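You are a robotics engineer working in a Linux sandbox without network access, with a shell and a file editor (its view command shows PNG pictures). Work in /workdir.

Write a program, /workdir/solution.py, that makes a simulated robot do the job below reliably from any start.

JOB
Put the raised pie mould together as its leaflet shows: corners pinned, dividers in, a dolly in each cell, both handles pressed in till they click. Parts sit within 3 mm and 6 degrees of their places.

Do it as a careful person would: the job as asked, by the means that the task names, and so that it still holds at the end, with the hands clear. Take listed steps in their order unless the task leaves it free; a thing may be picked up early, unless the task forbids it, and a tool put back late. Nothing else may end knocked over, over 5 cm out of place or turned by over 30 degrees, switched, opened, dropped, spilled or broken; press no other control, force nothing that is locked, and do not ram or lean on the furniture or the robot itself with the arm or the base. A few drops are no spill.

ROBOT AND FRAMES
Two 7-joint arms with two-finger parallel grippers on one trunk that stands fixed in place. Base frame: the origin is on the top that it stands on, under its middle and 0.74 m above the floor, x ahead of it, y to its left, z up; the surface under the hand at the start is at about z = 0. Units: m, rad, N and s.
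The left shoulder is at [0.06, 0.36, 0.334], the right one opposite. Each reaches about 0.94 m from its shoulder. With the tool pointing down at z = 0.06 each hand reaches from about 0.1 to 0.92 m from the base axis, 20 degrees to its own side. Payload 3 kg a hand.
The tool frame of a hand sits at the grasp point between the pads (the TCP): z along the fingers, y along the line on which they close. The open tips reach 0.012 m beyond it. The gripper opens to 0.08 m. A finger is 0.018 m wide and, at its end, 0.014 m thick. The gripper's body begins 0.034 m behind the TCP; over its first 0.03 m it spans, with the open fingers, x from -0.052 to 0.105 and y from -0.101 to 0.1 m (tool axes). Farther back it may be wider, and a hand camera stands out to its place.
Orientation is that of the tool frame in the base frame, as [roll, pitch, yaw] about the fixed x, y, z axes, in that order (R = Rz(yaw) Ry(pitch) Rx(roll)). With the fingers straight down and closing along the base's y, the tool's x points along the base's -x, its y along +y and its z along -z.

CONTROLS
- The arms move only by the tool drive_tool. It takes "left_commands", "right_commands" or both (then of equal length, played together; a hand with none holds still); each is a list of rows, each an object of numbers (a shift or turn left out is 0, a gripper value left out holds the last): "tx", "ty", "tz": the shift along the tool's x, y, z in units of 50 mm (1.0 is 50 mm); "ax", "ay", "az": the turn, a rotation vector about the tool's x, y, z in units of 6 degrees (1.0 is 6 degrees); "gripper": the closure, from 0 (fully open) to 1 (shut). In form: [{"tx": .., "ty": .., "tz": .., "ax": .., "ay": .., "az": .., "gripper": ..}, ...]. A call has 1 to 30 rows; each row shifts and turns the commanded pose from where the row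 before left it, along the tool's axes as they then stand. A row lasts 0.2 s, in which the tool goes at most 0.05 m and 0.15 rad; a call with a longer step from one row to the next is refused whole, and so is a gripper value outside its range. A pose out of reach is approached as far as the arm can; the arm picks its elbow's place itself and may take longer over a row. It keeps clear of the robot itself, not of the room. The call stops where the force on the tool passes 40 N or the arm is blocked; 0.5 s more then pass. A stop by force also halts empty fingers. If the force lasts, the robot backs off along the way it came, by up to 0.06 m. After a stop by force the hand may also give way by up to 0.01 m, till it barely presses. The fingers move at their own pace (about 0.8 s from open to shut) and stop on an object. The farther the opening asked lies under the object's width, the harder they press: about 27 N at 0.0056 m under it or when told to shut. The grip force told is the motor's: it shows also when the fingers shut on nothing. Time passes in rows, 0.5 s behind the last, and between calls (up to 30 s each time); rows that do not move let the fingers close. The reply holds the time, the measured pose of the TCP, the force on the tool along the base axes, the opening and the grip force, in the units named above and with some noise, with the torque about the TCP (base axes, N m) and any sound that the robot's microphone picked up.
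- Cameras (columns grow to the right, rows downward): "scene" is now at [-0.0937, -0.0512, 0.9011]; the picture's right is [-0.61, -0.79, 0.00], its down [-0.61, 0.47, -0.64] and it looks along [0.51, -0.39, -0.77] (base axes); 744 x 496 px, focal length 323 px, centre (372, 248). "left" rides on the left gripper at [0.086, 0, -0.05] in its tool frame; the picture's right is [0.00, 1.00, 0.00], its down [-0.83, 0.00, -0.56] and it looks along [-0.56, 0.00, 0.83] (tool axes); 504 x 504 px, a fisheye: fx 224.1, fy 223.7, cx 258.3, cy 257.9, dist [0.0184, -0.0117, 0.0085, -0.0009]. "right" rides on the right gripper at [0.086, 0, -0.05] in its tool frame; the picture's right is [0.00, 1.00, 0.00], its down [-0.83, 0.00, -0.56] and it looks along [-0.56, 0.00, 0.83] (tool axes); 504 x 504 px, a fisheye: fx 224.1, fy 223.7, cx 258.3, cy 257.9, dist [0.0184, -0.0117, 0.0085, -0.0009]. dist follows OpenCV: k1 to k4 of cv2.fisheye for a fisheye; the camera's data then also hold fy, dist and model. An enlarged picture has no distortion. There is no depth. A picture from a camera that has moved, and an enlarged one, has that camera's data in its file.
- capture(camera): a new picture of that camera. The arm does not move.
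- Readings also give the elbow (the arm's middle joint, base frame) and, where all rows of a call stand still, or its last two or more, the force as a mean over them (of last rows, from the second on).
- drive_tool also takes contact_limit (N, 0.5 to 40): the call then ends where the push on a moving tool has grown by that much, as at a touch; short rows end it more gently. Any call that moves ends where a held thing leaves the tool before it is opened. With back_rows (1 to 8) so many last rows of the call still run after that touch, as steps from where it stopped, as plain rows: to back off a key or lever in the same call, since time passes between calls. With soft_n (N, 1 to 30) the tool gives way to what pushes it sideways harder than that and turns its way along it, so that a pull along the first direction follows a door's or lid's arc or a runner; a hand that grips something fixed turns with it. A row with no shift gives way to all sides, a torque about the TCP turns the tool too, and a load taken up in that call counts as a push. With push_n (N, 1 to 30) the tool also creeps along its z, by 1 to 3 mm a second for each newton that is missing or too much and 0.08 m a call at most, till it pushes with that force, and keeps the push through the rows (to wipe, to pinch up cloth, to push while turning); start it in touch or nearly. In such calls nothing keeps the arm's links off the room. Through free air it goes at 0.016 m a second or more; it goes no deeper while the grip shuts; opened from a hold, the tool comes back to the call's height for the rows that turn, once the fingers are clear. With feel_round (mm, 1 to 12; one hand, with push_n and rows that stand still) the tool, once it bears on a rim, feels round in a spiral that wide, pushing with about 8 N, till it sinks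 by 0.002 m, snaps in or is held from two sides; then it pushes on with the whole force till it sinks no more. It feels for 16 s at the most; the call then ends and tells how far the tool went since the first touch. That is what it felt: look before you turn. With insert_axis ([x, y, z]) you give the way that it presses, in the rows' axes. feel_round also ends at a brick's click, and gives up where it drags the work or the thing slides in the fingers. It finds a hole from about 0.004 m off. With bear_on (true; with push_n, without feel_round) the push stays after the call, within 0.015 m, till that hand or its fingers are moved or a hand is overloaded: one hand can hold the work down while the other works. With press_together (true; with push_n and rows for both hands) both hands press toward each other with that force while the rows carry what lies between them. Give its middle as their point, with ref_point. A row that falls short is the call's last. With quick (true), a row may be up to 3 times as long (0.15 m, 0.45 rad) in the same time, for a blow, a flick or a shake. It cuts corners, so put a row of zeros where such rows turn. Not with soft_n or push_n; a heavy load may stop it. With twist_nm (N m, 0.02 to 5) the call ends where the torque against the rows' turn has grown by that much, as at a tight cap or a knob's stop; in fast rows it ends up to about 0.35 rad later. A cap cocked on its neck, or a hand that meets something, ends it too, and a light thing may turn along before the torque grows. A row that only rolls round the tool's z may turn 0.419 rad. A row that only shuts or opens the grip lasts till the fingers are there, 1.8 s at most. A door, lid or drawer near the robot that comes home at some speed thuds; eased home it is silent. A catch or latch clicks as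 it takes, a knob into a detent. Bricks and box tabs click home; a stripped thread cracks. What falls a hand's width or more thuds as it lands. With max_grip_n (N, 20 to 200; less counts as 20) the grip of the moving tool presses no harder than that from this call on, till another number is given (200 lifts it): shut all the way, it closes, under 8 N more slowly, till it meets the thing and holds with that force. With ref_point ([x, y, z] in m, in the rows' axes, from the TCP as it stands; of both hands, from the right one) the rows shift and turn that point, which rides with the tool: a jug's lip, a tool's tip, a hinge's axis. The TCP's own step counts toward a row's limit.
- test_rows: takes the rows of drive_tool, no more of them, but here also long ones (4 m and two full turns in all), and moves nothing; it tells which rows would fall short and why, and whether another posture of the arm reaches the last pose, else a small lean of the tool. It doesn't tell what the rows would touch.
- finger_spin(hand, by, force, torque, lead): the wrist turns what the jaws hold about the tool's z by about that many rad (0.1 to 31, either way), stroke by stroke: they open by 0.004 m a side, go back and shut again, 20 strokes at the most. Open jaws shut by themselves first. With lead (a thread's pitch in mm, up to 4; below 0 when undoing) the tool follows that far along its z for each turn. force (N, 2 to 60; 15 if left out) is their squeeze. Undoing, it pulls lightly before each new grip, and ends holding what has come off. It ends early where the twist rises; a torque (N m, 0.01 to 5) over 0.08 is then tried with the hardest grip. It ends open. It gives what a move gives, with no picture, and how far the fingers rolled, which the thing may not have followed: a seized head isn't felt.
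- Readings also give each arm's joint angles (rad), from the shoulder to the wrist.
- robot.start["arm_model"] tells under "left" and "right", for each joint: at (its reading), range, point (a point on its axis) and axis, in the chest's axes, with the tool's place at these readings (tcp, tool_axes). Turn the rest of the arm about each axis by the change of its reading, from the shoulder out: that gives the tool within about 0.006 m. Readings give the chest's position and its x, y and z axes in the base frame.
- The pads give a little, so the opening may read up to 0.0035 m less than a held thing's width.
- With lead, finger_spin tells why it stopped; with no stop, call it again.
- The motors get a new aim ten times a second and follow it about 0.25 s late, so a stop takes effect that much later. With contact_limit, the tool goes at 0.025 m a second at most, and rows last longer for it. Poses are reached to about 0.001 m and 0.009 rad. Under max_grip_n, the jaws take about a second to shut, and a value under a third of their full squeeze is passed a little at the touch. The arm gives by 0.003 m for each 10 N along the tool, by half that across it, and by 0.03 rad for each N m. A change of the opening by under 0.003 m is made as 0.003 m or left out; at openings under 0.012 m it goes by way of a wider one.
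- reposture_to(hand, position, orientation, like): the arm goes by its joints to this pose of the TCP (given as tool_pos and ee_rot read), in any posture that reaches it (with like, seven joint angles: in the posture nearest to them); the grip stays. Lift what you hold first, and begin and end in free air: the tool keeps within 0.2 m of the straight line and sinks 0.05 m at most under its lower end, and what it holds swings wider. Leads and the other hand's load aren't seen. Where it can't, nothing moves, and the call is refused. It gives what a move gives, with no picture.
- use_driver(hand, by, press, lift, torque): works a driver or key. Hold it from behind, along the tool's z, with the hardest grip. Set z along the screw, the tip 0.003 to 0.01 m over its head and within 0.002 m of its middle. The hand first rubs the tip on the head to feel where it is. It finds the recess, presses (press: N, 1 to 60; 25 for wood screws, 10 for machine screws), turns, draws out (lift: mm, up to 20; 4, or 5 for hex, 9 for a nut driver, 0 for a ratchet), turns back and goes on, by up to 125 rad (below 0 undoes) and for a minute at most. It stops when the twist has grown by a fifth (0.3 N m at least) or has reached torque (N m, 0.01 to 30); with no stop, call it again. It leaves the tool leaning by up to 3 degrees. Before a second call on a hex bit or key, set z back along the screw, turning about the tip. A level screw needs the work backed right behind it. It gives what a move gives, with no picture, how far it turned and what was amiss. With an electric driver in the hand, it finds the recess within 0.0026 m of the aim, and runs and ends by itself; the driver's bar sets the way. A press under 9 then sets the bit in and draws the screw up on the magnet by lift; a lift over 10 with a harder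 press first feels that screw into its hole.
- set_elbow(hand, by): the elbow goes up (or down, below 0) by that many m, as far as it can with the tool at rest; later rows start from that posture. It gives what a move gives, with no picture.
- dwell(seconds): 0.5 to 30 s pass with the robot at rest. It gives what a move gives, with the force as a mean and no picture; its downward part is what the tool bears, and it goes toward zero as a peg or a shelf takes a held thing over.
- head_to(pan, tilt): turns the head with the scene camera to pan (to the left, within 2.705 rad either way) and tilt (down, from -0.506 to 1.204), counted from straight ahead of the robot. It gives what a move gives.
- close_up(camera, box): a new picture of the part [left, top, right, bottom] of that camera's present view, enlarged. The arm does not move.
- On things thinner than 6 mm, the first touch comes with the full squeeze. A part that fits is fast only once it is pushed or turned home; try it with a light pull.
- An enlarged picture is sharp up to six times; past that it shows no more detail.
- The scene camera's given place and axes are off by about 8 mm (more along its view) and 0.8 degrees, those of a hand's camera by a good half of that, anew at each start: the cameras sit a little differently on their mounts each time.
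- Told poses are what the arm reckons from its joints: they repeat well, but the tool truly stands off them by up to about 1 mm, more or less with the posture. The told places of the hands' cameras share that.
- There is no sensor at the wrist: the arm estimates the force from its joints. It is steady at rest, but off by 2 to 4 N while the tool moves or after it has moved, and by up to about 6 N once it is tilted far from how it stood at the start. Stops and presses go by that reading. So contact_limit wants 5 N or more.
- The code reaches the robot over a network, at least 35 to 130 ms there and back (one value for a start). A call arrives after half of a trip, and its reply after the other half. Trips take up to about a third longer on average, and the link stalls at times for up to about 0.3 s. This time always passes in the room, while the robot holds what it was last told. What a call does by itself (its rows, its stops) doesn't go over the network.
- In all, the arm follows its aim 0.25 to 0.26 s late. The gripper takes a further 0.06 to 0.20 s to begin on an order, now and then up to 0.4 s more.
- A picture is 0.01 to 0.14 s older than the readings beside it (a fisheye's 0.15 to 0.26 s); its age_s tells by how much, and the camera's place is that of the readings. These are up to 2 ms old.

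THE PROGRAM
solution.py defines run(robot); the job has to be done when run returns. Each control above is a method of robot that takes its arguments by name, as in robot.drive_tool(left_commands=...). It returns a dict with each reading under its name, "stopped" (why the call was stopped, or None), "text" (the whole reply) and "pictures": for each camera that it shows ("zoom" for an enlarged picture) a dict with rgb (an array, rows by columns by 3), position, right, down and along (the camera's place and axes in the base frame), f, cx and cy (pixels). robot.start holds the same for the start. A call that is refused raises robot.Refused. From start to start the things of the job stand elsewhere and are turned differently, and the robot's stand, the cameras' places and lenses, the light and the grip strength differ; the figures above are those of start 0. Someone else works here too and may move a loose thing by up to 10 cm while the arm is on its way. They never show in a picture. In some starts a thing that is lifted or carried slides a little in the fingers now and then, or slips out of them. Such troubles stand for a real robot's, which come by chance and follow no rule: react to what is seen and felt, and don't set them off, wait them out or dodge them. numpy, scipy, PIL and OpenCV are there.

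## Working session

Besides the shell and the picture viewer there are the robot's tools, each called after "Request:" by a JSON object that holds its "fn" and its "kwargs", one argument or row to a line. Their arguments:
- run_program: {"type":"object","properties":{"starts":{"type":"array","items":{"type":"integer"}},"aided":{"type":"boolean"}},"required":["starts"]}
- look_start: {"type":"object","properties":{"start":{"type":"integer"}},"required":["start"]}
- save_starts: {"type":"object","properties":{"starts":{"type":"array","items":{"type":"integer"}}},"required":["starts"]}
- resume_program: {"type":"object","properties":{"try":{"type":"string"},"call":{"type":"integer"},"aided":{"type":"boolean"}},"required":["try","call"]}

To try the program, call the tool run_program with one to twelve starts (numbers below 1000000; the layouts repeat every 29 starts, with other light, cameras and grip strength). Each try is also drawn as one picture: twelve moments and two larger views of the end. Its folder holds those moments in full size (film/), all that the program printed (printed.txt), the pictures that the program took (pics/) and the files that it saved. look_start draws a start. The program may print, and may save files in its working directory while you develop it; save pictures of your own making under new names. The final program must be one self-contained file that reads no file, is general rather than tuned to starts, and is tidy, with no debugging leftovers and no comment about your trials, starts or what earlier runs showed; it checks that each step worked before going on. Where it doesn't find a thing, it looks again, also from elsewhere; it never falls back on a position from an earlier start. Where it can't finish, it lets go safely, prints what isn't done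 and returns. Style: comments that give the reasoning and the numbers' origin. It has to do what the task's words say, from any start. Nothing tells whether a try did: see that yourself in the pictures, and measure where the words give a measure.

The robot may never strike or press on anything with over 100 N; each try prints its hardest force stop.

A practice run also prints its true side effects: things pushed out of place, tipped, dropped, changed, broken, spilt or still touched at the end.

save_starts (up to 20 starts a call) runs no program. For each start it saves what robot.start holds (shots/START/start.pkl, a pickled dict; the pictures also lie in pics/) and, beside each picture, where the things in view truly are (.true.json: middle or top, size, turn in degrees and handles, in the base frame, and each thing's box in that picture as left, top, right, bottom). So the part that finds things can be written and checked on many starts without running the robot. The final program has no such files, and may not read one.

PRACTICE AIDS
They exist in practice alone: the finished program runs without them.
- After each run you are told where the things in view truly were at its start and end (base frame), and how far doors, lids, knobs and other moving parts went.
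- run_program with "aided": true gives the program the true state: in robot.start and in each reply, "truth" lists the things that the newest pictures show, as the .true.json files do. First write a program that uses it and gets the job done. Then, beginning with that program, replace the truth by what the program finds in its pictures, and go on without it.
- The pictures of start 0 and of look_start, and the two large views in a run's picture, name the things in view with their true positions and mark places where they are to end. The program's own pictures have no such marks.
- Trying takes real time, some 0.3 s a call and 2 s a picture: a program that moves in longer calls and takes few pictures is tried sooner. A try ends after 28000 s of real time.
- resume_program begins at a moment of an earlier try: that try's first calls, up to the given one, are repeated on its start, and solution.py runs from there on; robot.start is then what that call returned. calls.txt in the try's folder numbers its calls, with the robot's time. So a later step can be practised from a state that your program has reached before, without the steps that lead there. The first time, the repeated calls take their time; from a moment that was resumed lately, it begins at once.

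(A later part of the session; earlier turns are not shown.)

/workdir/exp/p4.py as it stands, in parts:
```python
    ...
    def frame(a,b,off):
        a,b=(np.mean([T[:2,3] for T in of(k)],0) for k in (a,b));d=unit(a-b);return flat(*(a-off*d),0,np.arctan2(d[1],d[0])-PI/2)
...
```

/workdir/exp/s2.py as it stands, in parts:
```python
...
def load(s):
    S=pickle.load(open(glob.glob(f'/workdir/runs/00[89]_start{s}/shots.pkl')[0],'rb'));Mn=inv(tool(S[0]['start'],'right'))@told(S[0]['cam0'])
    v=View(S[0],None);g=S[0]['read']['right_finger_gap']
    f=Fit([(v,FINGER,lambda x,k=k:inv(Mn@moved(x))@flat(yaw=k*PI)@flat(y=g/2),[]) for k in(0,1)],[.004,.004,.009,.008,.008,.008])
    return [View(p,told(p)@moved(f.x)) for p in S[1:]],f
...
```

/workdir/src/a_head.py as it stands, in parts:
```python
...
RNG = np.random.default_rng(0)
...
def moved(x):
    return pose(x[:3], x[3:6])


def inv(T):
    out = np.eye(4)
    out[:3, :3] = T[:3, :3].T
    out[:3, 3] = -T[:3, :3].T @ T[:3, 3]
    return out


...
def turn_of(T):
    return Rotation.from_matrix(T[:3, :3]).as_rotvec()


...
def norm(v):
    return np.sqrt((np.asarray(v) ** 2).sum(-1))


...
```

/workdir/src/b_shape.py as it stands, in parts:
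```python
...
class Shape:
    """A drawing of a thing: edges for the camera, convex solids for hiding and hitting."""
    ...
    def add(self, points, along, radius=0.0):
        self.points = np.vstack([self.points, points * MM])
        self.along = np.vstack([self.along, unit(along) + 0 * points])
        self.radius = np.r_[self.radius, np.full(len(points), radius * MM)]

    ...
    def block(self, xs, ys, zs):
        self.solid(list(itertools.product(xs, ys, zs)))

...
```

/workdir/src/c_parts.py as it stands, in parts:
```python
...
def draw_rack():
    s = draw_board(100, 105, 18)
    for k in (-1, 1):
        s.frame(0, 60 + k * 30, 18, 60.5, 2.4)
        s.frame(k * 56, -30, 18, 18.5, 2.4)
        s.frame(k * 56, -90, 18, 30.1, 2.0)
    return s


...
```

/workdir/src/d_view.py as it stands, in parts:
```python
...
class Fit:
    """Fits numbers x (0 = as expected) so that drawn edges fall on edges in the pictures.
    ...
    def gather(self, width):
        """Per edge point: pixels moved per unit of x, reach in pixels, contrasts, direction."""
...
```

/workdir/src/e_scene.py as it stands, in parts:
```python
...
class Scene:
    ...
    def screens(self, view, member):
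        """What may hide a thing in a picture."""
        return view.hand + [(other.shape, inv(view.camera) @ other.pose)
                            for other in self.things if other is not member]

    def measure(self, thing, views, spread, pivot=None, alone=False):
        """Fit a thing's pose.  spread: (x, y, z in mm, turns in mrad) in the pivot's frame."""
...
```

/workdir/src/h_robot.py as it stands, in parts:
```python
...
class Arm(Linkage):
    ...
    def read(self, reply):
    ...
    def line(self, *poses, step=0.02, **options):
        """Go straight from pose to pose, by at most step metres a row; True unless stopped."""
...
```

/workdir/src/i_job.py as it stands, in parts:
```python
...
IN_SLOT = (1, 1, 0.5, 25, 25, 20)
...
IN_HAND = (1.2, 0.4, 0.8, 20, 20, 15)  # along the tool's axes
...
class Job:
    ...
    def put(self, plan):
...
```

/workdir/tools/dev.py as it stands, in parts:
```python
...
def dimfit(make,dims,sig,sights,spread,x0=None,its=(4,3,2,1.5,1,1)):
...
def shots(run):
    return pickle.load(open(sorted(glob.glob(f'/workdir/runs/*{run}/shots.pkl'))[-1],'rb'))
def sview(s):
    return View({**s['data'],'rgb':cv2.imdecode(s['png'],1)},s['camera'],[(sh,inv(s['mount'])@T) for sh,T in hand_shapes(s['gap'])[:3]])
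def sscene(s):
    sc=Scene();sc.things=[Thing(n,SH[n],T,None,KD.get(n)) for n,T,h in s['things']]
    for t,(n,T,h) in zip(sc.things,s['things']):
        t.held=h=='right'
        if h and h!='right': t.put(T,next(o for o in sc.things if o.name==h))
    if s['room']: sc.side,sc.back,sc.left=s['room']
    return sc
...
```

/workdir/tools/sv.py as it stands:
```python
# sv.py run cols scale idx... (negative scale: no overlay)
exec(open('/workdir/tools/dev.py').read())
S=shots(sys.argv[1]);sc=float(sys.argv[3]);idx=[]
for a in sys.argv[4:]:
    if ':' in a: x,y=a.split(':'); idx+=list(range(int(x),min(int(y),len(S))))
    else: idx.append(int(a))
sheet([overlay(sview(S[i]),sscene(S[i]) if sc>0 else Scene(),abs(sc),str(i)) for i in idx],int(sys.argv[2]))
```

View /workdir/runs/015_start52/film.png

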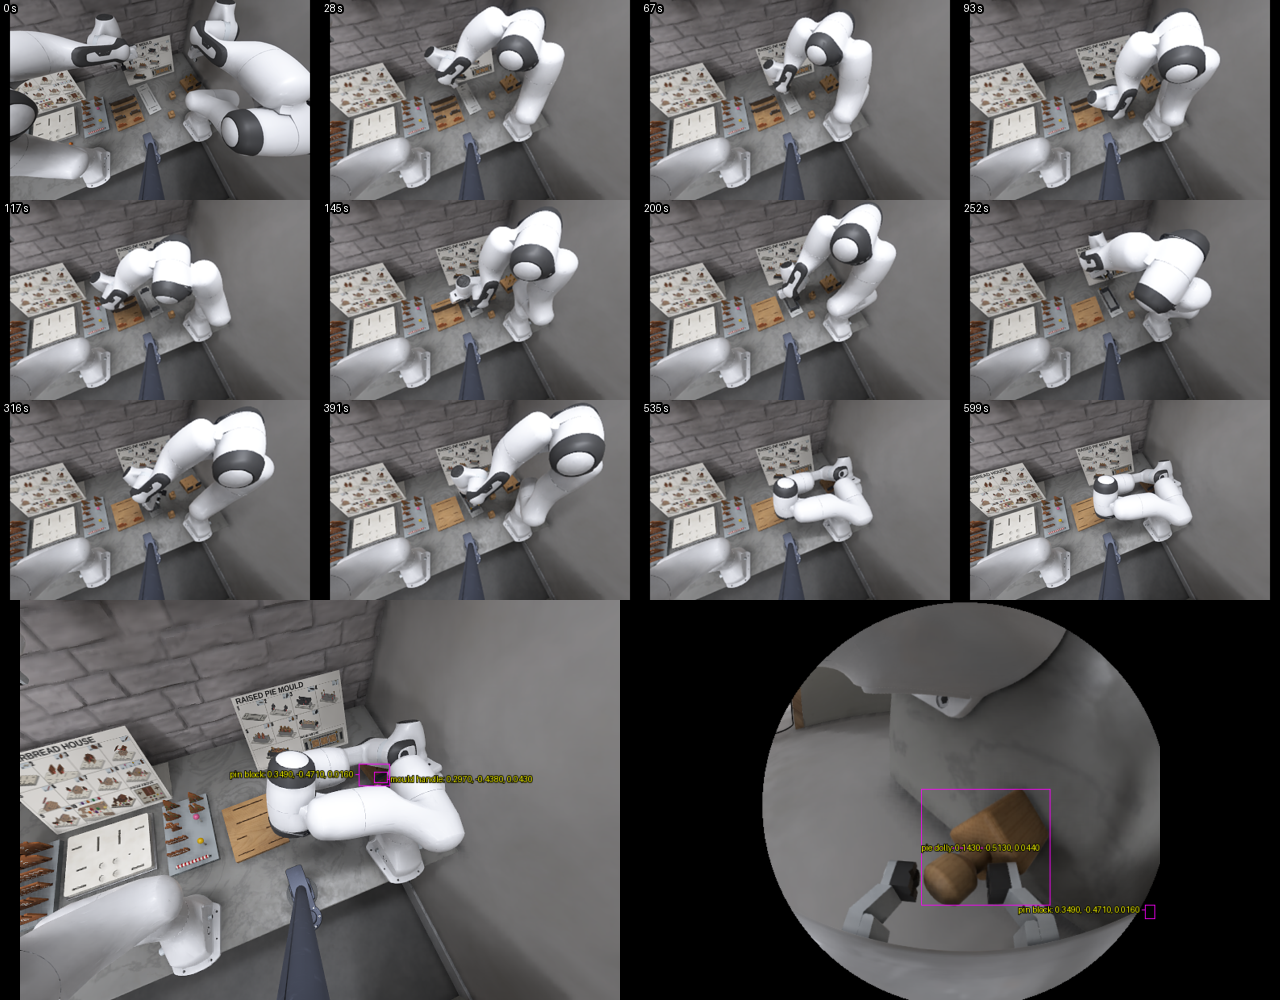

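```bash
cd /workdir && for r in 34 41; do echo == $r; grep -v "score\|find \|route" runs/015_start$r/log.txt | grep -B4 "TROUBLE\|DOUBT" | cut -c1-220; grep "refused\|STOP\|binds\|tow\|HEARD\|press\|MOVE" runs/015_start$r/log.txt | cut -c1-200; done
```

```text
== 34
[48]    fit pin  [ 0.5 -0.  -0.6 -6.9 -0.5  1.1] sup 0.82 n 130
[48] MOVE divider base [-0.03  0.  ] cost 0.6 lean 0.20 [ 0.6  0.3  0.6  2.1 -0.3  1.  -0.2] [-0.5 -0.8  1.1  2.7  0.8  1.2 -0.1] t 280.5
[49]    fit rack  [-0.7  0.4 -1.1 -0.3  3.9 -1. ] sup 0.65 n 963
[50]    fit divider  [-0.6  0.9 -0.  12.  -3.5 -8.4] sup 0.15 n 302
[50] TROUBLE the divider is not under the fingers
--
[72]       miss [0.5 0.3 0.1] lag [-0.1 -0.8] [ 2. -3.  4.] [-0.5  0.4 -1.5]
[72]    gap 0.0261 [-0.5  0.7 -1.5]
[72] HEARD heard: thud 419.3
[72] STOP stopped in row 5 (right hand): the held thing left the tool; the commanded pose is now the measured one [ 0.5  0.3 -0.4] 0.0
[72] TROUBLE the hand was stopped on its way up
--
[109]    gap 0.0479 [-1.1  1.4  1.2]
[110]    fit handle held [ 0.5  0.2  0.1 -1.1 -0.7 -4.6] sup 0.72 n 103
[110]    fit handle held [-0.8 -0.1  0.7  1.6  5.9  0.8] sup 0.60 n 104
[110]    fit base  [ 0.7  2.1  0.4  2.   1.4 -1.2] sup 0.41 n 1804
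[110] TROUBLE the base is not where it was
[8] MOVE short wall base [-0.09  0.  ] cost 0.4 lean 0.20 [ 0.6  0.4  0.5  2.  -0.3  1.  -0.2] [ 0.2 -0.2  0.5  2.7  0.3  0.8  0.4] t 29.2
[13] tow 0 None None
[13] MOVE short wall base [0.09 0.  ] cost 1.3 lean 0.45 [ 0.3  0.2  0.7  2.2 -0.4  1.2 -0.3] [-0.2 -0.3  0.4  2.8  0.2  1.1  0. ] t 57.6
[18] MOVE long wall base [0.    0.032] cost 0.8 lean 0.20 [ 0.6  0.3  0.3  2.1 -0.2  1.  -0.4] [ 0.9 -0.3 -0.4  2.8 -0.4  0.8 -0.7] t 85.7
[23] tow 0 None None
[23] MOVE long wall base [ 0.    -0.032] cost 2.5 lean 0.20 [-0.2  0.9  1.3  1.9 -1.   1.4 -0.1] [ 0.1  0.1  0.2  2.6 -2.7 -0.4 -1.7] t 115.7
[25] refused it found no way there; nothing moved [-0.209  0.826  1.241  1.88  -0.902  1.321 -0.112] [ 0.823 -0.328  0.231  2.087 -2.731 -0.312 -2.287]
[25] refused it found no way there; nothing moved [ 0.316  0.248  0.724  1.983 -1.813  0.499 -1.203] [ 0.823 -0.328  0.231  2.087 -2.731 -0.312 -2.287]
[25] refused it found no way there; nothing moved [ 0.787 -0.333  0.248  2.096 -2.663 -0.314 -2.36 ] [ 0.192  0.073  0.181  2.638 -2.663 -0.412 -1.684]
[28] MOVE pin base [-0.09   0.032] cost 1.2 lean 0.20 [ 0.3 -0.4 -0.6  2.8 -0.3  1.   0.1] [ 1.  -0.2 -0.3  2.6 -0.3  0.9 -0.6] t 155.7
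[33] MOVE pin base [-0.09  -0.032] cost 0.9 lean 0.20 [ 0.4 -0.3 -0.7  2.7 -0.5  0.8 -0.9] [ 1.2 -0.4 -0.4  2.8 -0.3  0.9 -0.5] t 190.3
[38] MOVE pin base [0.09  0.032] cost 2.0 lean 0.60 [ 0.5 -0.3 -0.7  2.6 -0.6  1.2 -0.5] [ 0.9 -0.2 -0.6  2.6 -0.3  1.3 -0.2] t 220.5
[43] MOVE pin base [ 0.09  -0.032] cost 2.1 lean 0.80 [ 0.6 -0.1 -0.8  2.6 -0.9  1.2 -0.6] [ 1.  -0.3 -0.4  2.7 -0.5  1.5 -0.3] t 252.8
[48] MOVE divider base [-0.03  0.  ] cost 0.6 lean 0.20 [ 0.6  0.3  0.6  2.1 -0.3  1.  -0.2] [-0.5 -0.8  1.1  2.7  0.8  1.2 -0.1] t 280.5
[53] MOVE divider base [-0.03  0.  ] cost 0.7 lean 0.20 [ 0.5  0.3  0.7  2.1 -0.3  1.  -0.1] [-0.5 -0.8  1.1  2.7  0.8  1.2 -0.1] t 298.2
[58] MOVE divider base [0.03 0.  ] cost 1.0 lean 0.20 [ 0.2 -0.1  0.9  2.5 -0.1  0.9 -0.4] [-0.6 -0.9  1.1  2.8  0.8  1.2 -0.2] t 328.0
[62]    binds 0.008634732232205667
[65] MOVE dolly base [-0.06  0.  ] cost 1.7 lean 0.60 [-1.5  0.4  2.6  2.8 -0.4  1.4 -0. ] [-1.5  0.2  2.4  2.5 -0.5  1.3 -0.4] t 370.3
[70] MOVE dolly base [0. 0.] cost 3.8 lean 0.80 [ 0.3 -0.6  0.8  2.9 -0.   1.4 -0.6] [-0.8 -0.7  1.   2.8  1.2  1.6  0.5] t 402.6
[72] HEARD heard: thud 419.3
[72] STOP stopped in row 5 (right hand): the held thing left the tool; the commanded pose is now the measured one [ 0.5  0.3 -0.4] 0.0
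[75] MOVE dolly base [0. 0.] cost 4.0 lean 0.60 [ 0.2 -0.6  0.5  2.9  0.2  1.4 -0.2] [-0.1 -0.3  0.8  2.6 -0.1  1.3 -0.5] t 428.6
[80] MOVE dolly base [0.06 0.  ] cost 4.4 lean 1.00 [-0.4 -0.3  0.4  2.9 -0.5  1.4 -0.5] [ 0.1 -0.3 -0.3  2.8  0.8  1.3  0.6] t 460.5
[85] MOVE handle base [-0.12  0.  ] cost 1.5 lean 0.45 [-0.5 -0.3  0.3  2.8  0.   1.1 -0.2] [-0.   0.   0.9  2.5 -0.3  1.  -0.4] t 491.2
[97]    press 0.0397 [-0.4 -2.2  6.3] 0
[97]    press 0.0394 [-1.3 -4.  14.4] 0
[97]    press 0.0392 [-0.4 -5.9 20.4] 0
[97] HEARD heard: snap 566.5
[97]    press 0.0383 [-4.4 -6.5 24.8] 1
[98] tow 6.386506907082532 None None
[98] MOVE handle block [-0.041 -0.047] cost 4.6 lean -0.20 [-1.5 -1.5  1.5  2.9  1.4  1.4  0.4] [ 0.1  0.3 -0.1  2.6  2.6 -0.4 -1. ] t 572.1
[100] refused it found no way there; nothing moved [-1.126 -0.906  0.724  2.731  1.688  0.81   0.117] [ 0.088  0.255 -0.082  2.582  2.636 -0.373 -0.966]
[100] refused it found no way there; nothing moved [-0.529 -0.325  0.332  2.655  2.175  0.22  -0.435] [ 0.088  0.255 -0.082  2.582  2.636 -0.373 -0.966]
[106]    binds 0.0032581980326002874
[107] MOVE handle base [0.12 0.  ] cost 3.4 lean 0.80 [ 1.4  0.9 -1.6  2.5  0.5  1.6 -0.7] [ 1.5  1.4 -1.7  2.9  1.5  2.2  0.2] t 626.8
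[113] MOVE handle base [0.12 0.  ] cost 2.1 lean 0.80 [ 0.8  0.2 -0.   1.8  0.2  1.4  0.7] [ 1.6  1.3 -1.8  2.9  1.5  2.1  0.3] t 667.0
[117]    press 0.0415 [-2.6  0.2  4.1] 1
[117]    press 0.0413 [-3.1  1.2 10.6] 1
[117] HEARD heard: snap 695.9
[117]    press 0.0402 [-3.4 -0.3 15.6] 2
== 41
[14] tow 30.50939426860639 None None
[14] MOVE short wall base [-0.09  0.  ] cost 4.0 lean -0.70 [ 1.5 -0.5 -0.8  2.9 -0.7  1.4 -3.4] [ 0.1  1.4 -1.8  2.8  1.2  2.2 -3.2] t 66.0
[15]    fit rack  [ 0.8  0.  -0.3 -0.2  0.1  2.7] sup 0.58 n 751
[16]    fit short wall  [-1.9  0.3  0.7  1.4  0.3 -2.6] sup 0.33 n 436
[16] TROUBLE the short wall is not under the fingers
--
[70]    fit base alone [ 0.  -0.5  0.5 -0.4 -1.7  0.5] sup 0.75 n 623
[70]       miss [-0.4  0.1 -0.5] lag [-0.4  0.5] [-1. -5. -2.] [1.9 1.1 0.8]
[70]    seat [-0.481  0.603  0.338] [2.2 3.9 2.9]
[71]    fit divider  [ 0.1  1.1  0.1  2.9 -4.8  2.2] sup 0.22 n 216
[71] DOUBT
[9] MOVE short wall base [0.09 0.  ] cost 1.1 lean 0.20 [-0.2 -0.8  1.1  2.8  0.7  1.  -1.2] [-1.3 -0.1  0.1  2.7 -0.3  0.6 -1.4] t 34.3
[14] tow 30.50939426860639 None None
[14] MOVE short wall base [-0.09  0.  ] cost 4.0 lean -0.70 [ 1.5 -0.5 -0.8  2.9 -0.7  1.4 -3.4] [ 0.1  1.4 -1.8  2.8  1.2  2.2 -3.2] t 66.0
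[20] MOVE short wall base [-0.09  0.  ] cost 4.2 lean -0.70 [ 1.1 -0.4 -0.4  2.9 -0.6  1.3 -3.5] [ 0.3  0.9 -2.   2.9  1.1  1.8 -3.1] t 98.2
[27] MOVE long wall base [ 0.    -0.032] cost 1.3 lean 0.20 [ 1.  -0.4 -0.5  2.8 -0.5  0.8 -0.6] [ 0.5  0.9 -1.8  2.7  0.9  1.2 -1. ] t 149.5
[29] refused it found no way there; nothing moved [ 1.066 -0.279 -1.237  2.615  0.218  0.958 -0.874] [ 0.505  1.036 -1.751  2.074  0.58   1.554 -0.394]
[29] refused it found no way there; nothing moved [ 1.066 -0.279 -1.237  2.615  0.218  0.958 -0.874] [ 0.785  0.379 -1.494  2.345  0.399  1.256 -0.634]
[32] tow 7.5999999999999925 [-0.     0.015] 0.29999999999999943
[34]    towed [-1.7  0.1  0. ] 0.0042 [-0.     0.001 -0.   ]
[35] MOVE long wall base [0.    0.032] cost 1.4 lean 0.20 [-0.4 -0.4  0.8  2.8  0.8  0.7  1.4] [ 0.7  1.4 -1.8  2.7  1.1  1.6 -1.2] t 221.8
[37] refused it found no way there; nothing moved [-0.391 -0.396  0.817  2.789  0.78   0.693  1.393] [-0.216  0.335 -2.009  2.733  1.102  2.466  1.005]
[37] refused it found no way there; nothing moved [-0.447 -0.028 -0.452  2.763  0.946  1.58   1.192] [-0.216  0.335 -2.009  2.733  1.102  2.466  1.005]
[39]    binds 0.004582625527318297
[40] MOVE pin base [ 0.09  -0.032] cost 0.7 lean 0.20 [ 0.7  0.6 -1.5  2.4  0.6  0.8 -2. ] [ 0.6  0.9 -1.7  2.6  0.8  0.9 -2.1] t 269.1
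[45] MOVE pin base [0.09  0.032] cost 0.6 lean 0.20 [ 0.7  0.6 -1.4  2.3  0.6  0.8 -2.3] [ 0.8  1.  -1.8  2.6  1.   1.  -2.5] t 298.3
[50] MOVE pin base [-0.09  -0.032] cost 1.5 lean 0.45 [ 0.5  1.  -1.5  2.1  0.6  1.1 -1.7] [ 0.4  1.3 -1.8  2.7  0.8  1.7 -1.1] t 328.2
[55] MOVE pin base [-0.09   0.032] cost 2.1 lean 0.60 [ 0.6  0.9 -1.3  2.1  0.3  0.8 -1.7] [ 0.8  1.2 -1.8  2.8  0.6  1.6 -1.1] t 362.1
[60] MOVE divider base [0.03 0.  ] cost 1.8 lean 0.60 [ 1.6 -0.3 -0.6  2.7 -0.4  1.3 -0.2] [ 0.3  0.7 -1.8  2.5  1.   1.6  0.3] t 395.6
[62] refused it found no way there; nothing moved [ 0.855 -0.305 -1.335  2.122  0.141  1.332  0.351] [ 0.345  0.668 -1.831  2.55   0.98   1.553  0.252]
[62] refused it found no way there; nothing moved [ 0.855 -0.305 -1.335  2.122  0.141  1.332  0.351] [ 0.6    0.182 -1.583  2.336  0.56   1.442  0.302]
[64]    binds 0.010833279725658968
[66]    binds 0.010979302707429752
[68]    binds 0.011409200276980018
[71] MOVE divider base [-0.03  0.  ] cost 3.5 lean 0.80 [ 0.9 -0.5  0.1  2.9 -0.4  1.4 -0.4] [-0.3 -0.7 -1.3  2.7 -0.1  1.2  1. ] t 469.4
[76] MOVE dolly base [0.06 0.  ] cost 2.4 lean 0.60 [ 1.2  1.4 -1.9  2.8  1.   2.1 -0.3] [ 0.6  0.8 -1.6  2.4  0.4  1.3 -1. ] t 502.3
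[81] MOVE dolly base [0. 0.] cost 0.5 lean 0.20 [ 1.3  1.1 -1.9  2.7  1.1  1.4 -0.1] [ 0.7  1.  -1.9  2.7  0.8  1.3 -1.1] t 536.6
[86] MOVE dolly base [-0.06  0.  ] cost 1.2 lean 0.20 [ 1.   0.9 -1.7  2.5  0.9  1.1 -1.8] [ 0.7  1.5 -1.9  2.8  1.   1.6 -1.3] t 564.5
[91] MOVE handle base [0.12 0.  ] cost 2.1 lean 0.30 [ 0.7  1.  -1.5  2.3  0.9  1.2 -1.4] [ 0.3  1.3 -1.6  2.3  1.1  1.5 -1.1] t 593.6
[95]    press 0.0403 [2.  0.3 5.8] 0
[95]    press 0.0402 [ 1.4  1.3 11.1] 0
[95]    press 0.0401 [ 1.7  3.3 16.8] 0
[95] HEARD heard: snap 621.4
[95]    press 0.0391 [ 0.6  5.3 20.4] 1
[96] tow 8.208044887525492 None None
[96] MOVE handle None [ 0.41 -0.36] cost 1.5 lean 0.45 [ 0.2  0.2 -1.2  2.5 -0.4  0.1 -2.1] [ 1.6  1.1 -1.6  2.5  0.9  1.5 -0.8] t 627.1
[100] MOVE handle base [-0.12  0.  ] cost 6.6 lean -0.10 [ 0.3 -0.2 -0.3  2.9 -0.4  0.5  1.9] [-1.7  0.1 -0.   2.8 -2.6 -0.2  1.7] t 669.0
[102] refused it found no way there; nothing moved [ 0.48  -0.258 -0.51   2.862 -0.44   0.548  1.934] [-1.953 -0.541 -1.36   2.618 -2.44  -0.515  2.016]
[102] refused it found no way there; nothing moved [-0.763 -0.387 -0.913  2.74  -1.442  0.003  1.983] [-1.953 -0.541 -1.36   2.618 -2.44  -0.515  2.016]
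[108]    press 0.0409 [0.4 2.8 7.7] 1
[108]    press 0.0408 [-0.1  2.7 13.4] 1
[108] HEARD heard: snap 728.2
[108]    press 0.04 [ 2.   1.4 17.7] 2
```

```bash
cd /workdir && python tools/sv.py 015_start34 3 0.8 48 49 54 59 61 63 2>&1 | tail -3; grep -v "score\|find \|route" runs/015_start34/log.txt | awk '/^\[5[3-9]\]|^\[6[0-5]\]/' | cut -c1-200
```

```text
[53]    fit leaflet  [ 2.6  5.5  0.4 -0.4  0.1 -1.4] sup 0.39 n 100
[53]    fit leaflet  [ 2.5  4.2 -0.1 -0.1 -0.   4.1] sup 0.32 n 210
[53]    fit base  [-1.3 -0.  -1.3  0.7  0.3  8.7] sup 0.57 n 994
[53]    fit rack  [-0.2  1.2  0.4  0.7 -0.1 -0.6] sup 0.58 n 595
[53]    fit block  [-0.2 -0.4 -0.6 -0.1  0.2  2.5] sup 0.66 n 280
[53]    fit dolly  [  2.5   0.1  -0.6  -0.    0.1 -12.2] sup 0.51 n 141
[53]    fit dolly  [  2.4   1.5  -0.4  -0.    0.  -56.4] sup 0.62 n 137
[53]    fit dolly  [ 1.2  0.4 -0.7 -0.1  0.1 22.9] sup 0.61 n 138
[53] MOVE divider base [-0.03  0.  ] cost 0.7 lean 0.20 [ 0.5  0.3  0.7  2.1 -0.3  1.  -0.1] [-0.5 -0.8  1.1  2.7  0.8  1.2 -0.1] t 298.2
[54]    fit rack  [-0.4 -1.5 -1.4 -0.8  2.6 -1.8] sup 0.63 n 952
[55]    fit divider  [ 0.2  0.7 -0.1  1.4 -2.6  5.5] sup 0.57 n 299
[55]       miss [-0.3  0.6 -0.1] lag [0.2 0.1] [-1. -5. -3.] [ 0.5 -0.3 -0.7]
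[55]    gap 0.003 [ 0.4  0.  -0.9]
[56]    fit divider held [ 0.6 -0.3 -0.  -5.6 -0.1  2.2] sup 0.72 n 200
[56]    fit divider held [  2.1  -0.2   1.7  -4.1 -38.6   1.4] sup 0.32 n 179
[56]    fit base  [ 0.9  0.2 -1.8  1.5  1.8 -4.7] sup 0.67 n 1008
[57]    fit divider held [-0.6  0.1 -0.8 -2.1  9.7 -3.1] sup 0.70 n 272
[57]    fit divider held [  2.5   0.4  -3.    2.  -15.1  -4.5] sup 0.55 n 289
[57]    fit base alone [0.2 0.1 1.1 0.5 0.7 1.6] sup 0.83 n 566
[57]       miss [ 0.4  0.4 -0.1] lag [-0.6 -0.5] [-2.  3. -3.] [-2.1  1.5 -0.6]
[57]    seat [0.097 0.308 0.053] [-0.6 -0.9  1.6]
[58]    fit divider  [-0.2  0.4  0.2 -1.8  7.5  2.9] sup 0.54 n 234
[58] MOVE divider base [0.03 0.  ] cost 1.0 lean 0.20 [ 0.2 -0.1  0.9  2.5 -0.1  0.9 -0.4] [-0.6 -0.9  1.1  2.8  0.8  1.2 -0.2] t 328.0
[59]    fit rack  [-0.2  0.6 -1.2 -1.   2.2  3.2] sup 0.64 n 865
[60]    fit divider  [ 0.1  0.6  0.1  0.9 -1.7  2.6] sup 0.64 n 299
[60]       miss [0.5 0.3 0.8] lag [-0.1 -0. ] [-0.  1. -1.] [ 0.5 -0.1  2.6]
[60]    gap 0.003 [ 1.1 -0.2  2.8]
[61]    fit divider held [-0.2  0.1  0.1 -8.5  8.8 -0.8] sup 0.73 n 198
[61]    fit divider held [-0.4  0.1  0.2 -8.5 12.2 -1.1] sup 0.74 n 197
[61]    fit base  [ 0.   0.6 -0.9  2.3  2.4  3.1] sup 0.65 n 1105
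[62]    fit divider held [ 0.7 -0.1  0.3  0.3 -6.   2.2] sup 0.68 n 269
[62]    fit divider held [  2.6   0.1  -1.1   3.1 -33.6  -0.3] sup 0.32 n 286
[62]    fit base alone [ 0.3 -0.1  0.4 -0.   0.6 -1.4] sup 0.86 n 517
[62]       miss [-0.5  0.4 -0.4] lag [0.3 0.3] [-1. -3.  3.] [-0.3 -0.8  1.2]
[62]    binds 0.008634732232205667
[62]    seat [-1.112  0.517  8.039] [ 1.6 -2.3 -0.3]
[63]    fit divider held [ 0.2  0.1 -0.1  0.1 12.  -0.6] sup 0.65 n 203
[63]    fit divider held [-0.5  0.1 -0.1  0.1 41.3 -0.4] sup 0.57 n 204
[63]    fit base  [-2.5 -0.6 -0.8  3.5 -1.3 -7.8] sup 0.58 n 1224
[64]    fit divider held [ 0.2 -0.1 -0.9  2.4  4.5 -1.6] sup 0.62 n 288
[64]    fit divider held [  1.9  -0.   -2.1   4.2 -10.7  -2.7] sup 0.55 n 292
[64]    fit base alone [-0.1  0.1  0.1 -0.2  0.  -0.1] sup 0.52 n 526
[64]       miss [ 1.1 -0.7 -0.4] lag [ 0.6 -0.4] [-5.  3. -4.] [-0.9 -0.5  0.9]
[64]       miss [-0.1 -0.1 -0.7] lag [ 1.5 -0.9] [-3.  3. -4.] [-0.5  2.2 -0.8]
[64]    seat [-0.336  0.199  0.968] [-1.2 -1.9  1. ]
[65]    fit divider  [-0.1  0.1  0.2 -1.5 -0.6  6.9] sup 0.56 n 220
[65] MOVE dolly base [-0.06  0.  ] cost 1.7 lean 0.60 [-1.5  0.4  2.6  2.8 -0.4  1.4 -0. ] [-1.5  0.2  2.4  2.5 -0.5  1.3 -0.4] t 370.3
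```

View /workdir/view/a.png

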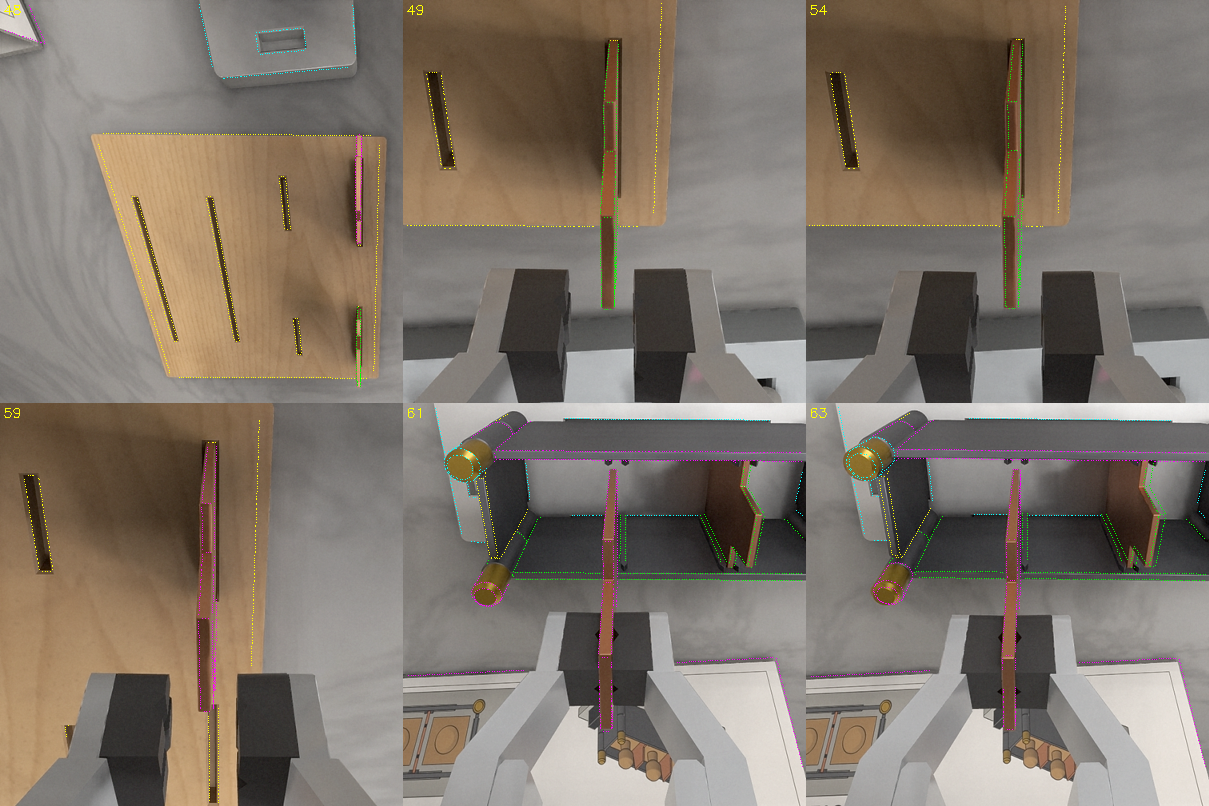

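```bash
cd /workdir && python tools/sv.py 015_start41 3 0.8 15 63 65 67 69 70 2>&1 | tail -3; grep -v "score\|find \|route" runs/015_start41/log.txt | awk '/^\[6[0-9]\]|^\[7[0-6]\]/' | cut -c1-200; python - <<'E'
import json,glob,collections
S=collections.defaultdict(set)
for f in glob.glob('/workdir/shots/*/pics/*.true.json'):
    d=json.load(open(f))
    for t in (d if isinstance(d,list) else d.get('things',[])):
        if 'size' in t: S[t['name']].add(tuple(t['size']))
for k,v in S.items():
    if any(w in k for w in ('mould','pin','divider','dolly','rack')): print(k,sorted(v)[:6])
E
```

```text
[60]    fit pin  [-0.5  0.1 -0.1 -2.8  0.2 -0.7] sup 0.85 n 186
[60] MOVE divider base [0.03 0.  ] cost 1.8 lean 0.60 [ 1.6 -0.3 -0.6  2.7 -0.4  1.3 -0.2] [ 0.3  0.7 -1.8  2.5  1.   1.6  0.3] t 395.6
[61]    fit rack  [-2.2  1.  -1.5  0.7  1.9 -3. ] sup 0.62 n 1058
[62]    fit divider  [ 0.2  1.2  0.2 -0.3  7.5  7.2] sup 0.57 n 249
[62]       miss [ 0.4  0.2 -0.1] lag [-0.5  0.2] [-0.  4. -2.] [-0.9  1.7  0.3]
[62]    gap 0.0031 [-1.   2.1  0.3]
[62] refused it found no way there; nothing moved [ 0.855 -0.305 -1.335  2.122  0.141  1.332  0.351] [ 0.345  0.668 -1.831  2.55   0.98   1.553  0.252]
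[62] refused it found no way there; nothing moved [ 0.855 -0.305 -1.335  2.122  0.141  1.332  0.351] [ 0.6    0.182 -1.583  2.336  0.56   1.442  0.302]
[63]    fit divider held [ 0.8  0.2 -0.2  5.2 -1.3 -1.9] sup 0.79 n 160
[63]    fit divider held [ 1.5  0.3 -0.6  5.5 11.1 -1.6] sup 0.56 n 167
[63]    fit base  [-0.3 -1.4 -0.7 -1.5  0.1 -1.6] sup 0.68 n 1000
[64]    fit divider held [-0.4  0.1  0.4  0.8 -8.9  1.7] sup 0.38 n 228
[64]    fit divider held [ -1.8  -0.    2.8   1.3 -45.    0.3] sup 0.35 n 188
[64]    fit base alone [-0.2 -0.1  0.   0.1 -1.1 -0.8] sup 0.89 n 532
[64]       miss [-0.6  0.1 -0.1] lag [-0.4 -0.3] [-0. -2.  0.] [1.3 0.2 1.2]
[64]    binds 0.010833279725658968
[64]    seat [0.062 0.645 8.835] [ 1.  -0.4 -5.1]
[65]    fit divider held [ 0.  -0.3  0.4 -2.1 18.1 -3.2] sup 0.46 n 151
[65]    fit divider held [ 1.  -0.3  0.1 -2.4 21.2 -2.7] sup 0.52 n 161
[65]    fit base  [ 3.1  0.8 -0.9 -0.4 -0.3 -0.2] sup 0.61 n 1150
[66]    fit divider held [ 0.4  0.   0.  -8.4 32.2  6.3] sup 0.56 n 225
[66]    fit divider held [-5.4 -0.4  4.7 -8.5 59.3 -5.6] sup 0.39 n 157
[66]    fit base alone [-0.2 -0.1  0.  -0.1 -0.9  1.7] sup 0.56 n 598
[66]       miss [-0.3  0.  -0.9] lag [0.2 1.2] [-10.   5.   3.] [1.2 2.5 1.3]
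[66]    binds 0.010979302707429752
[66]    seat [0.063 0.658 8.277] [ 0.3 -0.4 -4.5]
[67]    fit divider held [  0.8  -0.1  -0.1   2.7   4.9 -11.1] sup 0.48 n 157
[67]    fit divider held [  3.1  -0.   -1.3   9.5 -63.   -3.4] sup 0.38 n 172
[67]    fit base  [ 1.3 -0.2 -0.8 -1.1 -1.6  2.1] sup 0.70 n 1159
[68]    fit divider held [ 0.3 -0.2 -0.3 -5.  19.6 10.1] sup 0.64 n 224
[68]    fit divider held [  4.5  -0.1  -1.5  -3.5 -65.1  10. ] sup 0.10 n 237
[68]    fit base alone [-0.1  0.1  0.  -0.4 -1.6  1. ] sup 0.56 n 641
[68]       miss [ 0.5  0.1 -1.1] lag [-0.9  0.7] [-3. -4.  4.] [ 1.6  0.4 -0.1]
[68]    binds 0.011409200276980018
[68]    seat [ 0.557  0.828 10.72 ] [ 1.7  1.3 -1.3]
[69]    fit divider held [-0.   0.7  0.1  1.6  4.3 -0.7] sup 0.62 n 159
[69]    fit divider held [  4.    0.7  -0.    1.8 -55.6   0.1] sup 0.40 n 169
[69]    fit base  [-0.5 -0.5 -0.7 -1.2 -1.5 -1.8] sup 0.71 n 1086
[70]    fit divider held [ 0.1 -0.3  0.2  2.   8.  -3.1] sup 0.59 n 218
[70]    fit divider held [ -0.4  -0.5   0.5   6.3 -16.2  -0.2] sup 0.29 n 212
[70]    fit base alone [ 0.  -0.5  0.5 -0.4 -1.7  0.5] sup 0.75 n 623
[70]       miss [-0.4  0.1 -0.5] lag [-0.4  0.5] [-1. -5. -2.] [1.9 1.1 0.8]
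[70]    seat [-0.481  0.603  0.338] [2.2 3.9 2.9]
[71]    fit divider  [ 0.1  1.1  0.1  2.9 -4.8  2.2] sup 0.22 n 216
[71] DOUBT
[71] MOVE divider base [-0.03  0.  ] cost 3.5 lean 0.80 [ 0.9 -0.5  0.1  2.9 -0.4  1.4 -0.4] [-0.3 -0.7 -1.3  2.7 -0.1  1.2  1. ] t 469.4
[72]    fit rack  [ 0.6 -0.6 -1.5 -1.   0.9 -0.5] sup 0.72 n 760
[73]    fit divider  [ 0.1  0.5 -0.2 -5.2  2.4  5.4] sup 0.44 n 227
[73]       miss [-0.1 -0.3  0.1] lag [0.6 0.1] [ 0. -1. -2.] [0.1 1.9 1.8]
[73]    gap 0.0031 [0.  2.1 1.8]
[74]    fit divider held [ 1.3  0.1 -0.2 -2.6 -6.3 -1.4] sup 0.63 n 163
[74]    fit divider held [ 3.2  0.1 -3.3 -0.9 70.2 -0.8] sup 0.43 n 202
[74]    fit base  [ 0.4  0.1  0.1 -3.4  1.  -0.1] sup 0.69 n 1156
[75]    fit divider held [-0.8 -0.1  0.2  6.3 -0.7 -0.2] sup 0.53 n 217
[75]    fit divider held [-2.8 -0.1  2.4  6.5 33.9  0.3] sup 0.29 n 185
[75]    fit base alone [ 0.1 -0.3 -0.2 -0.4 -0.4  0.1] sup 0.66 n 645
[75]       miss [-0.1 -0.5  0.3] lag [-0.6 -0.1] [ 0. -1. -1.] [2.5 0.  0.2]
[75]    seat [0.148 0.307 0.194] [2.3 0.3 1.9]
[76]    fit divider  [ 0.8  0.6 -0.2  9.2  7.2  2.9] sup 0.53 n 192
[76] MOVE dolly base [0.06 0.  ] cost 2.4 lean 0.60 [ 1.2  1.4 -1.9  2.8  1.   2.1 -0.3] [ 0.6  0.8 -1.6  2.4  0.4  1.3 -1. ] t 502.3
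mould base [(0.272, 0.1, 0.014)]
long mould wall [(0.195, 0.015, 0.068)]
short mould wall [(0.079, 0.015, 0.068)]
copper divider [(0.059, 0.003, 0.078)]
corner pin [(0.014, 0.014, 0.083)]
pie dolly [(0.045, 0.045, 0.089)]
mould handle [(0.016, 0.048, 0.038)]
pie mould leaflet [(0.42, 0.193, 0.265)]
pin block [(0.13, 0.13, 0.032)]
```

View /workdir/view/a.png

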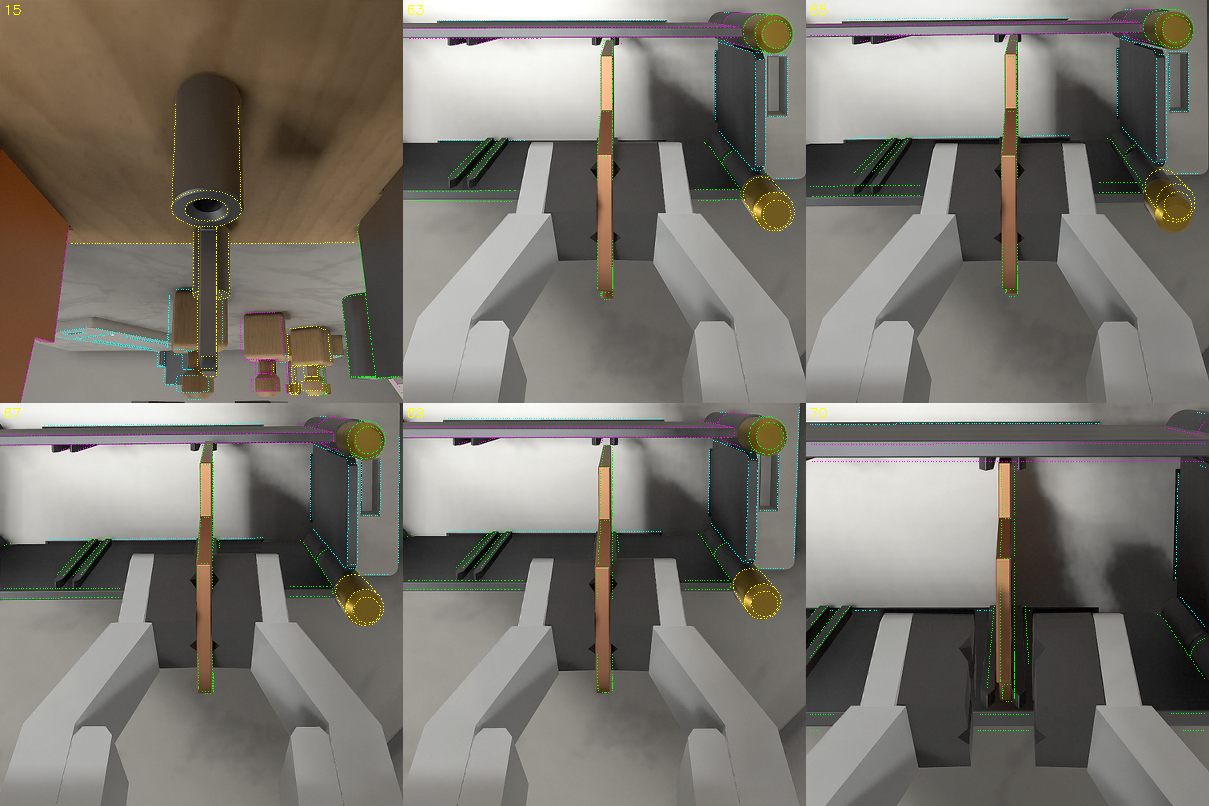

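```bash
cd /workdir && cat > exp/m9.py <<'E'
exec(open('/workdir/tools/dev.py').read())
note=lambda *a:None
def mk(hx,ya,yb,h,yl,ys,yd,xs,ll,wl,ls,ld,wd):
    s=Shape();s.block((-hx,hx),(-ya,yb),(0,h))
    s.line((-95,-ya,h),(95,-ya,h));s.line((-95,yb,h),(95,yb,h))
    for k in(-1,1):
        s.line((k*hx,-100,h),(k*hx,100,h))
        s.frame(0,yl+k*30,h,ll,wl);s.frame(k*xs,ys,h,ls,wl);s.frame(k*xs,yd,h,ld,wd)
    return s
for run in ('015_start34','015_start41','015_start52'):
    S=shots(run);L=open(f'/workdir/runs/{run}/log.txt').read()
    idx=[int(i)-1 for i in re.findall(r'\[(\d+)\]    fit rack',L)]
    idx=[i for i in idx if 'dist' not in S[i]['data']]
    sights=[]
    for n,i in enumerate(idx):
        v=sview(S[i]);sc=sscene(S[i+1]);r=next(t for t in sc.things if t.name=='rack')
        sights.append((v,lambda x,T=inv(v.camera)@r.pose,n=n:T@moved(x[6*n:6*n+6]),sc.screens(v,r)))
    d=dict(hx=100,ya=109.5,yb=109.5,h=18,yl=60,ys=-30,yd=-90,xs=56,ll=60.5,wl=2.4,ls=18.5,ld=30.1,wd=2.0)
    dimfit(mk,d,{k:2 for k in d if k not in('h','yl','yd')},sights,np.tile([.001,.001,.001,.002,.002,.005],len(idx)))
E
OMP_NUM_THREADS=1 python exp/m9.py
```

```text
support 0.96 rms 0.22 hx=100.09(0.06) ya=109.84(0.09) yb=110.45(0.06) ys=-29.97(0.06) xs=55.94(0.10) ll=60.31(0.14) wl=2.24(0.02) ls=18.82(0.12) ld=30.66(0.14) wd=2.24(0.09)
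support 0.96 rms 0.21 hx=100.22(0.07) ya=110.12(0.09) yb=110.37(0.06) ys=-29.93(0.06) xs=56.01(0.11) ll=60.34(0.15) wl=2.36(0.02) ls=18.45(0.12) ld=30.54(0.17) wd=1.86(0.07)
support 0.95 rms 0.24 hx=100.09(0.06) ya=109.64(0.09) yb=110.31(0.06) ys=-29.69(0.07) xs=55.88(0.11) ll=60.63(0.19) wl=2.21(0.02) ls=18.68(0.13) ld=30.50(0.15) wd=2.27(0.08)
```

```bash
cd /workdir && sed -i 's/draw_board(100, 105, 18)/draw_board(100, 110, 18)/; s/s.frame(k \* 56, -90, 18, 30.1, 2.0)/s.frame(k * 56, -90, 18, 30.4, 2.1)/' src/c_parts.py && cat > exp/f1.py <<'E'
# bench: repeatability of part fits
exec(open('/workdir/tools/dev.py').read())
note=lambda *a:None
if len(sys.argv)>1: exec(open(sys.argv[1]).read())
rng=np.random.default_rng(1);R=collections.defaultdict(list);t0=time.time()
for run in ('015_start34','015_start41','015_start52'):
    S=shots(run);L=open(f'/workdir/runs/{run}/log.txt').read();seen=set()
    for i,name,held in re.findall(r'\[(\d+)\]    fit (short wall|long wall|divider|handle) (held)?',L):
        i=int(i)-1
        if (i,name) in seen: continue
        seen.add((i,name));v=sview(S[i]);sc=sscene(S[i])
        p=min((t for t in sc.things if t.name==name),key=lambda t:norm((t.pose-S[i]['tool'])[:2,3]))
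        T0=p.pose;out=[];sp=np.array(IN_HAND if held else IN_SLOT);piv=S[i]['tool'] if held else T0
        for k in range(4):
            p.put(piv@moved(rng.normal(size=6)*sp*.0005)@inv(piv)@T0,p.holder)
            f=sc.measure(p,[v],sp,piv if held else None);d=inv(T0)@f.pose
            out.append(np.r_[f.support,d[:3,3]*1000,turn_of(d)*1000])
        out=np.array(out);R[name,held].append(np.r_[out[:,0].min(),out[:,0].mean(),out[:,1:].std(0)])
for k,v in R.items():
    v=np.array(v);print(k,len(v),'min sup',np.sort(v[:,0])[:4].round(2),'mean %.2f'%v[:,1].mean(),'rms',np.sqrt((v[:,2:]**2).mean(0)).round(2))
print(time.time()-t0)
E
cat > /tmp/v1.py <<'E'
def search(self, width):
        data = self.gather(width)
        if data is None:
            return 0
        J, reach, contrast, run = data
        weight = (run @ np.linalg.inv(run.T @ run + 8*np.eye(2)) * run).sum(1)
        pick = np.flatnonzero(RNG.random(len(J)) < 500 * weight / weight.sum())
        weight=np.maximum(weight/weight.sum(),1/500)[pick]
        J,reach,contrast=J[pick],reach[pick],contrast[pick]
        half = self.TAPS // 2
        crest = contrast / (maximum_filter1d(contrast, 5, axis=1) + 1e-9)
        merit = crest ** 2 * contrast ** 2 / (contrast ** 2 + (2 * self.FAINT) ** 2)
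        merit[:, [0, -1]] = merit.mean(1, keepdims=True)
        best, cloud = np.zeros((1, len(self.x))), width * self.spread
        for count in (2000, 700, 400):
            tries = best[RNG.integers(len(best), size=count)]
            tries = np.vstack([best, tries + RNG.normal(size=tries.shape) * cloud])
            tap = np.clip(np.rint(tries @ (J.T * half / reach)).astype(int) + half, 0, 2 * half)
            score = merit[np.arange(len(J)), tap]@weight
            score -= 0.003 * (((self.x + tries) / self.spread) ** 2).sum(1)
            best, cloud = tries[np.argsort(-score)[:12]], cloud * 0.3
        self.x = self.x + best[0]
        return np.percentile(reach, 75)
Fit.search=search
E
export OMP_NUM_THREADS=1; python exp/f1.py > /tmp/a.txt & python exp/f1.py /tmp/v1.py; wait; cat /tmp/a.txt
```

```text
('short wall', '') 14 min sup [0.28 0.45 0.47 0.49] mean 0.53 rms [0.31 0.09 0.19 1.33 4.17 1.08]
('short wall', 'held') 16 min sup [0.45 0.49 0.51 0.51] mean 0.61 rms [0.36 0.1  0.24 1.9  5.29 1.17]
('long wall', '') 13 min sup [0.46 0.49 0.5  0.51] mean 0.57 rms [0.3  0.11 0.23 2.33 5.67 0.38]
('long wall', 'held') 18 min sup [0.56 0.57 0.59 0.6 ] mean 0.64 rms [0.17 0.17 0.26 2.95 3.97 0.46]
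('divider', '') 13 min sup [0.12 0.44 0.5  0.5 ] mean 0.62 rms [0.38 0.23 0.19 2.79 5.64 3.82]
('divider', 'held') 24 min sup [0.37 0.43 0.48 0.49] mean 0.69 rms [0.31 0.19 0.25 2.56 4.32 2.13]
('handle', '') 13 min sup [0.51 0.58 0.59 0.64] mean 0.77 rms [0.21 0.19 0.18 7.71 5.36 1.51]
('handle', 'held') 30 min sup [0.35 0.35 0.37 0.41] mean 0.63 rms [0.3  0.3  0.36 9.95 6.03 4.15]
30.24830651283264
('short wall', '') 14 min sup [0.28 0.34 0.37 0.47] mean 0.52 rms [0.34 0.03 0.2  0.68 5.92 0.95]
('short wall', 'held') 16 min sup [0.44 0.48 0.49 0.49] mean 0.59 rms [0.42 0.08 0.34 1.42 5.98 0.92]
('long wall', '') 13 min sup [0.31 0.45 0.47 0.5 ] mean 0.55 rms [0.34 0.15 0.24 2.75 6.34 0.4 ]
('long wall', 'held') 18 min sup [0.57 0.59 0.6  0.61] mean 0.64 rms [0.21 0.13 0.24 2.25 4.87 0.46]
('divider', '') 13 min sup [0.06 0.11 0.22 0.26] mean 0.55 rms [0.43 0.19 0.21 2.36 7.88 2.47]
('divider', 'held') 24 min sup [0.09 0.13 0.22 0.23] mean 0.57 rms [0.39 0.09 0.4  1.05 6.98 1.45]
('handle', '') 13 min sup [0.35 0.52 0.55 0.56] mean 0.73 rms [0.23 0.26 0.15 8.69 4.24 3.19]
('handle', 'held') 30 min sup [0.12 0.29 0.3  0.35] mean 0.60 rms [ 0.27  0.5   0.42 13.62  5.86  3.42]
32.9877986907959
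```

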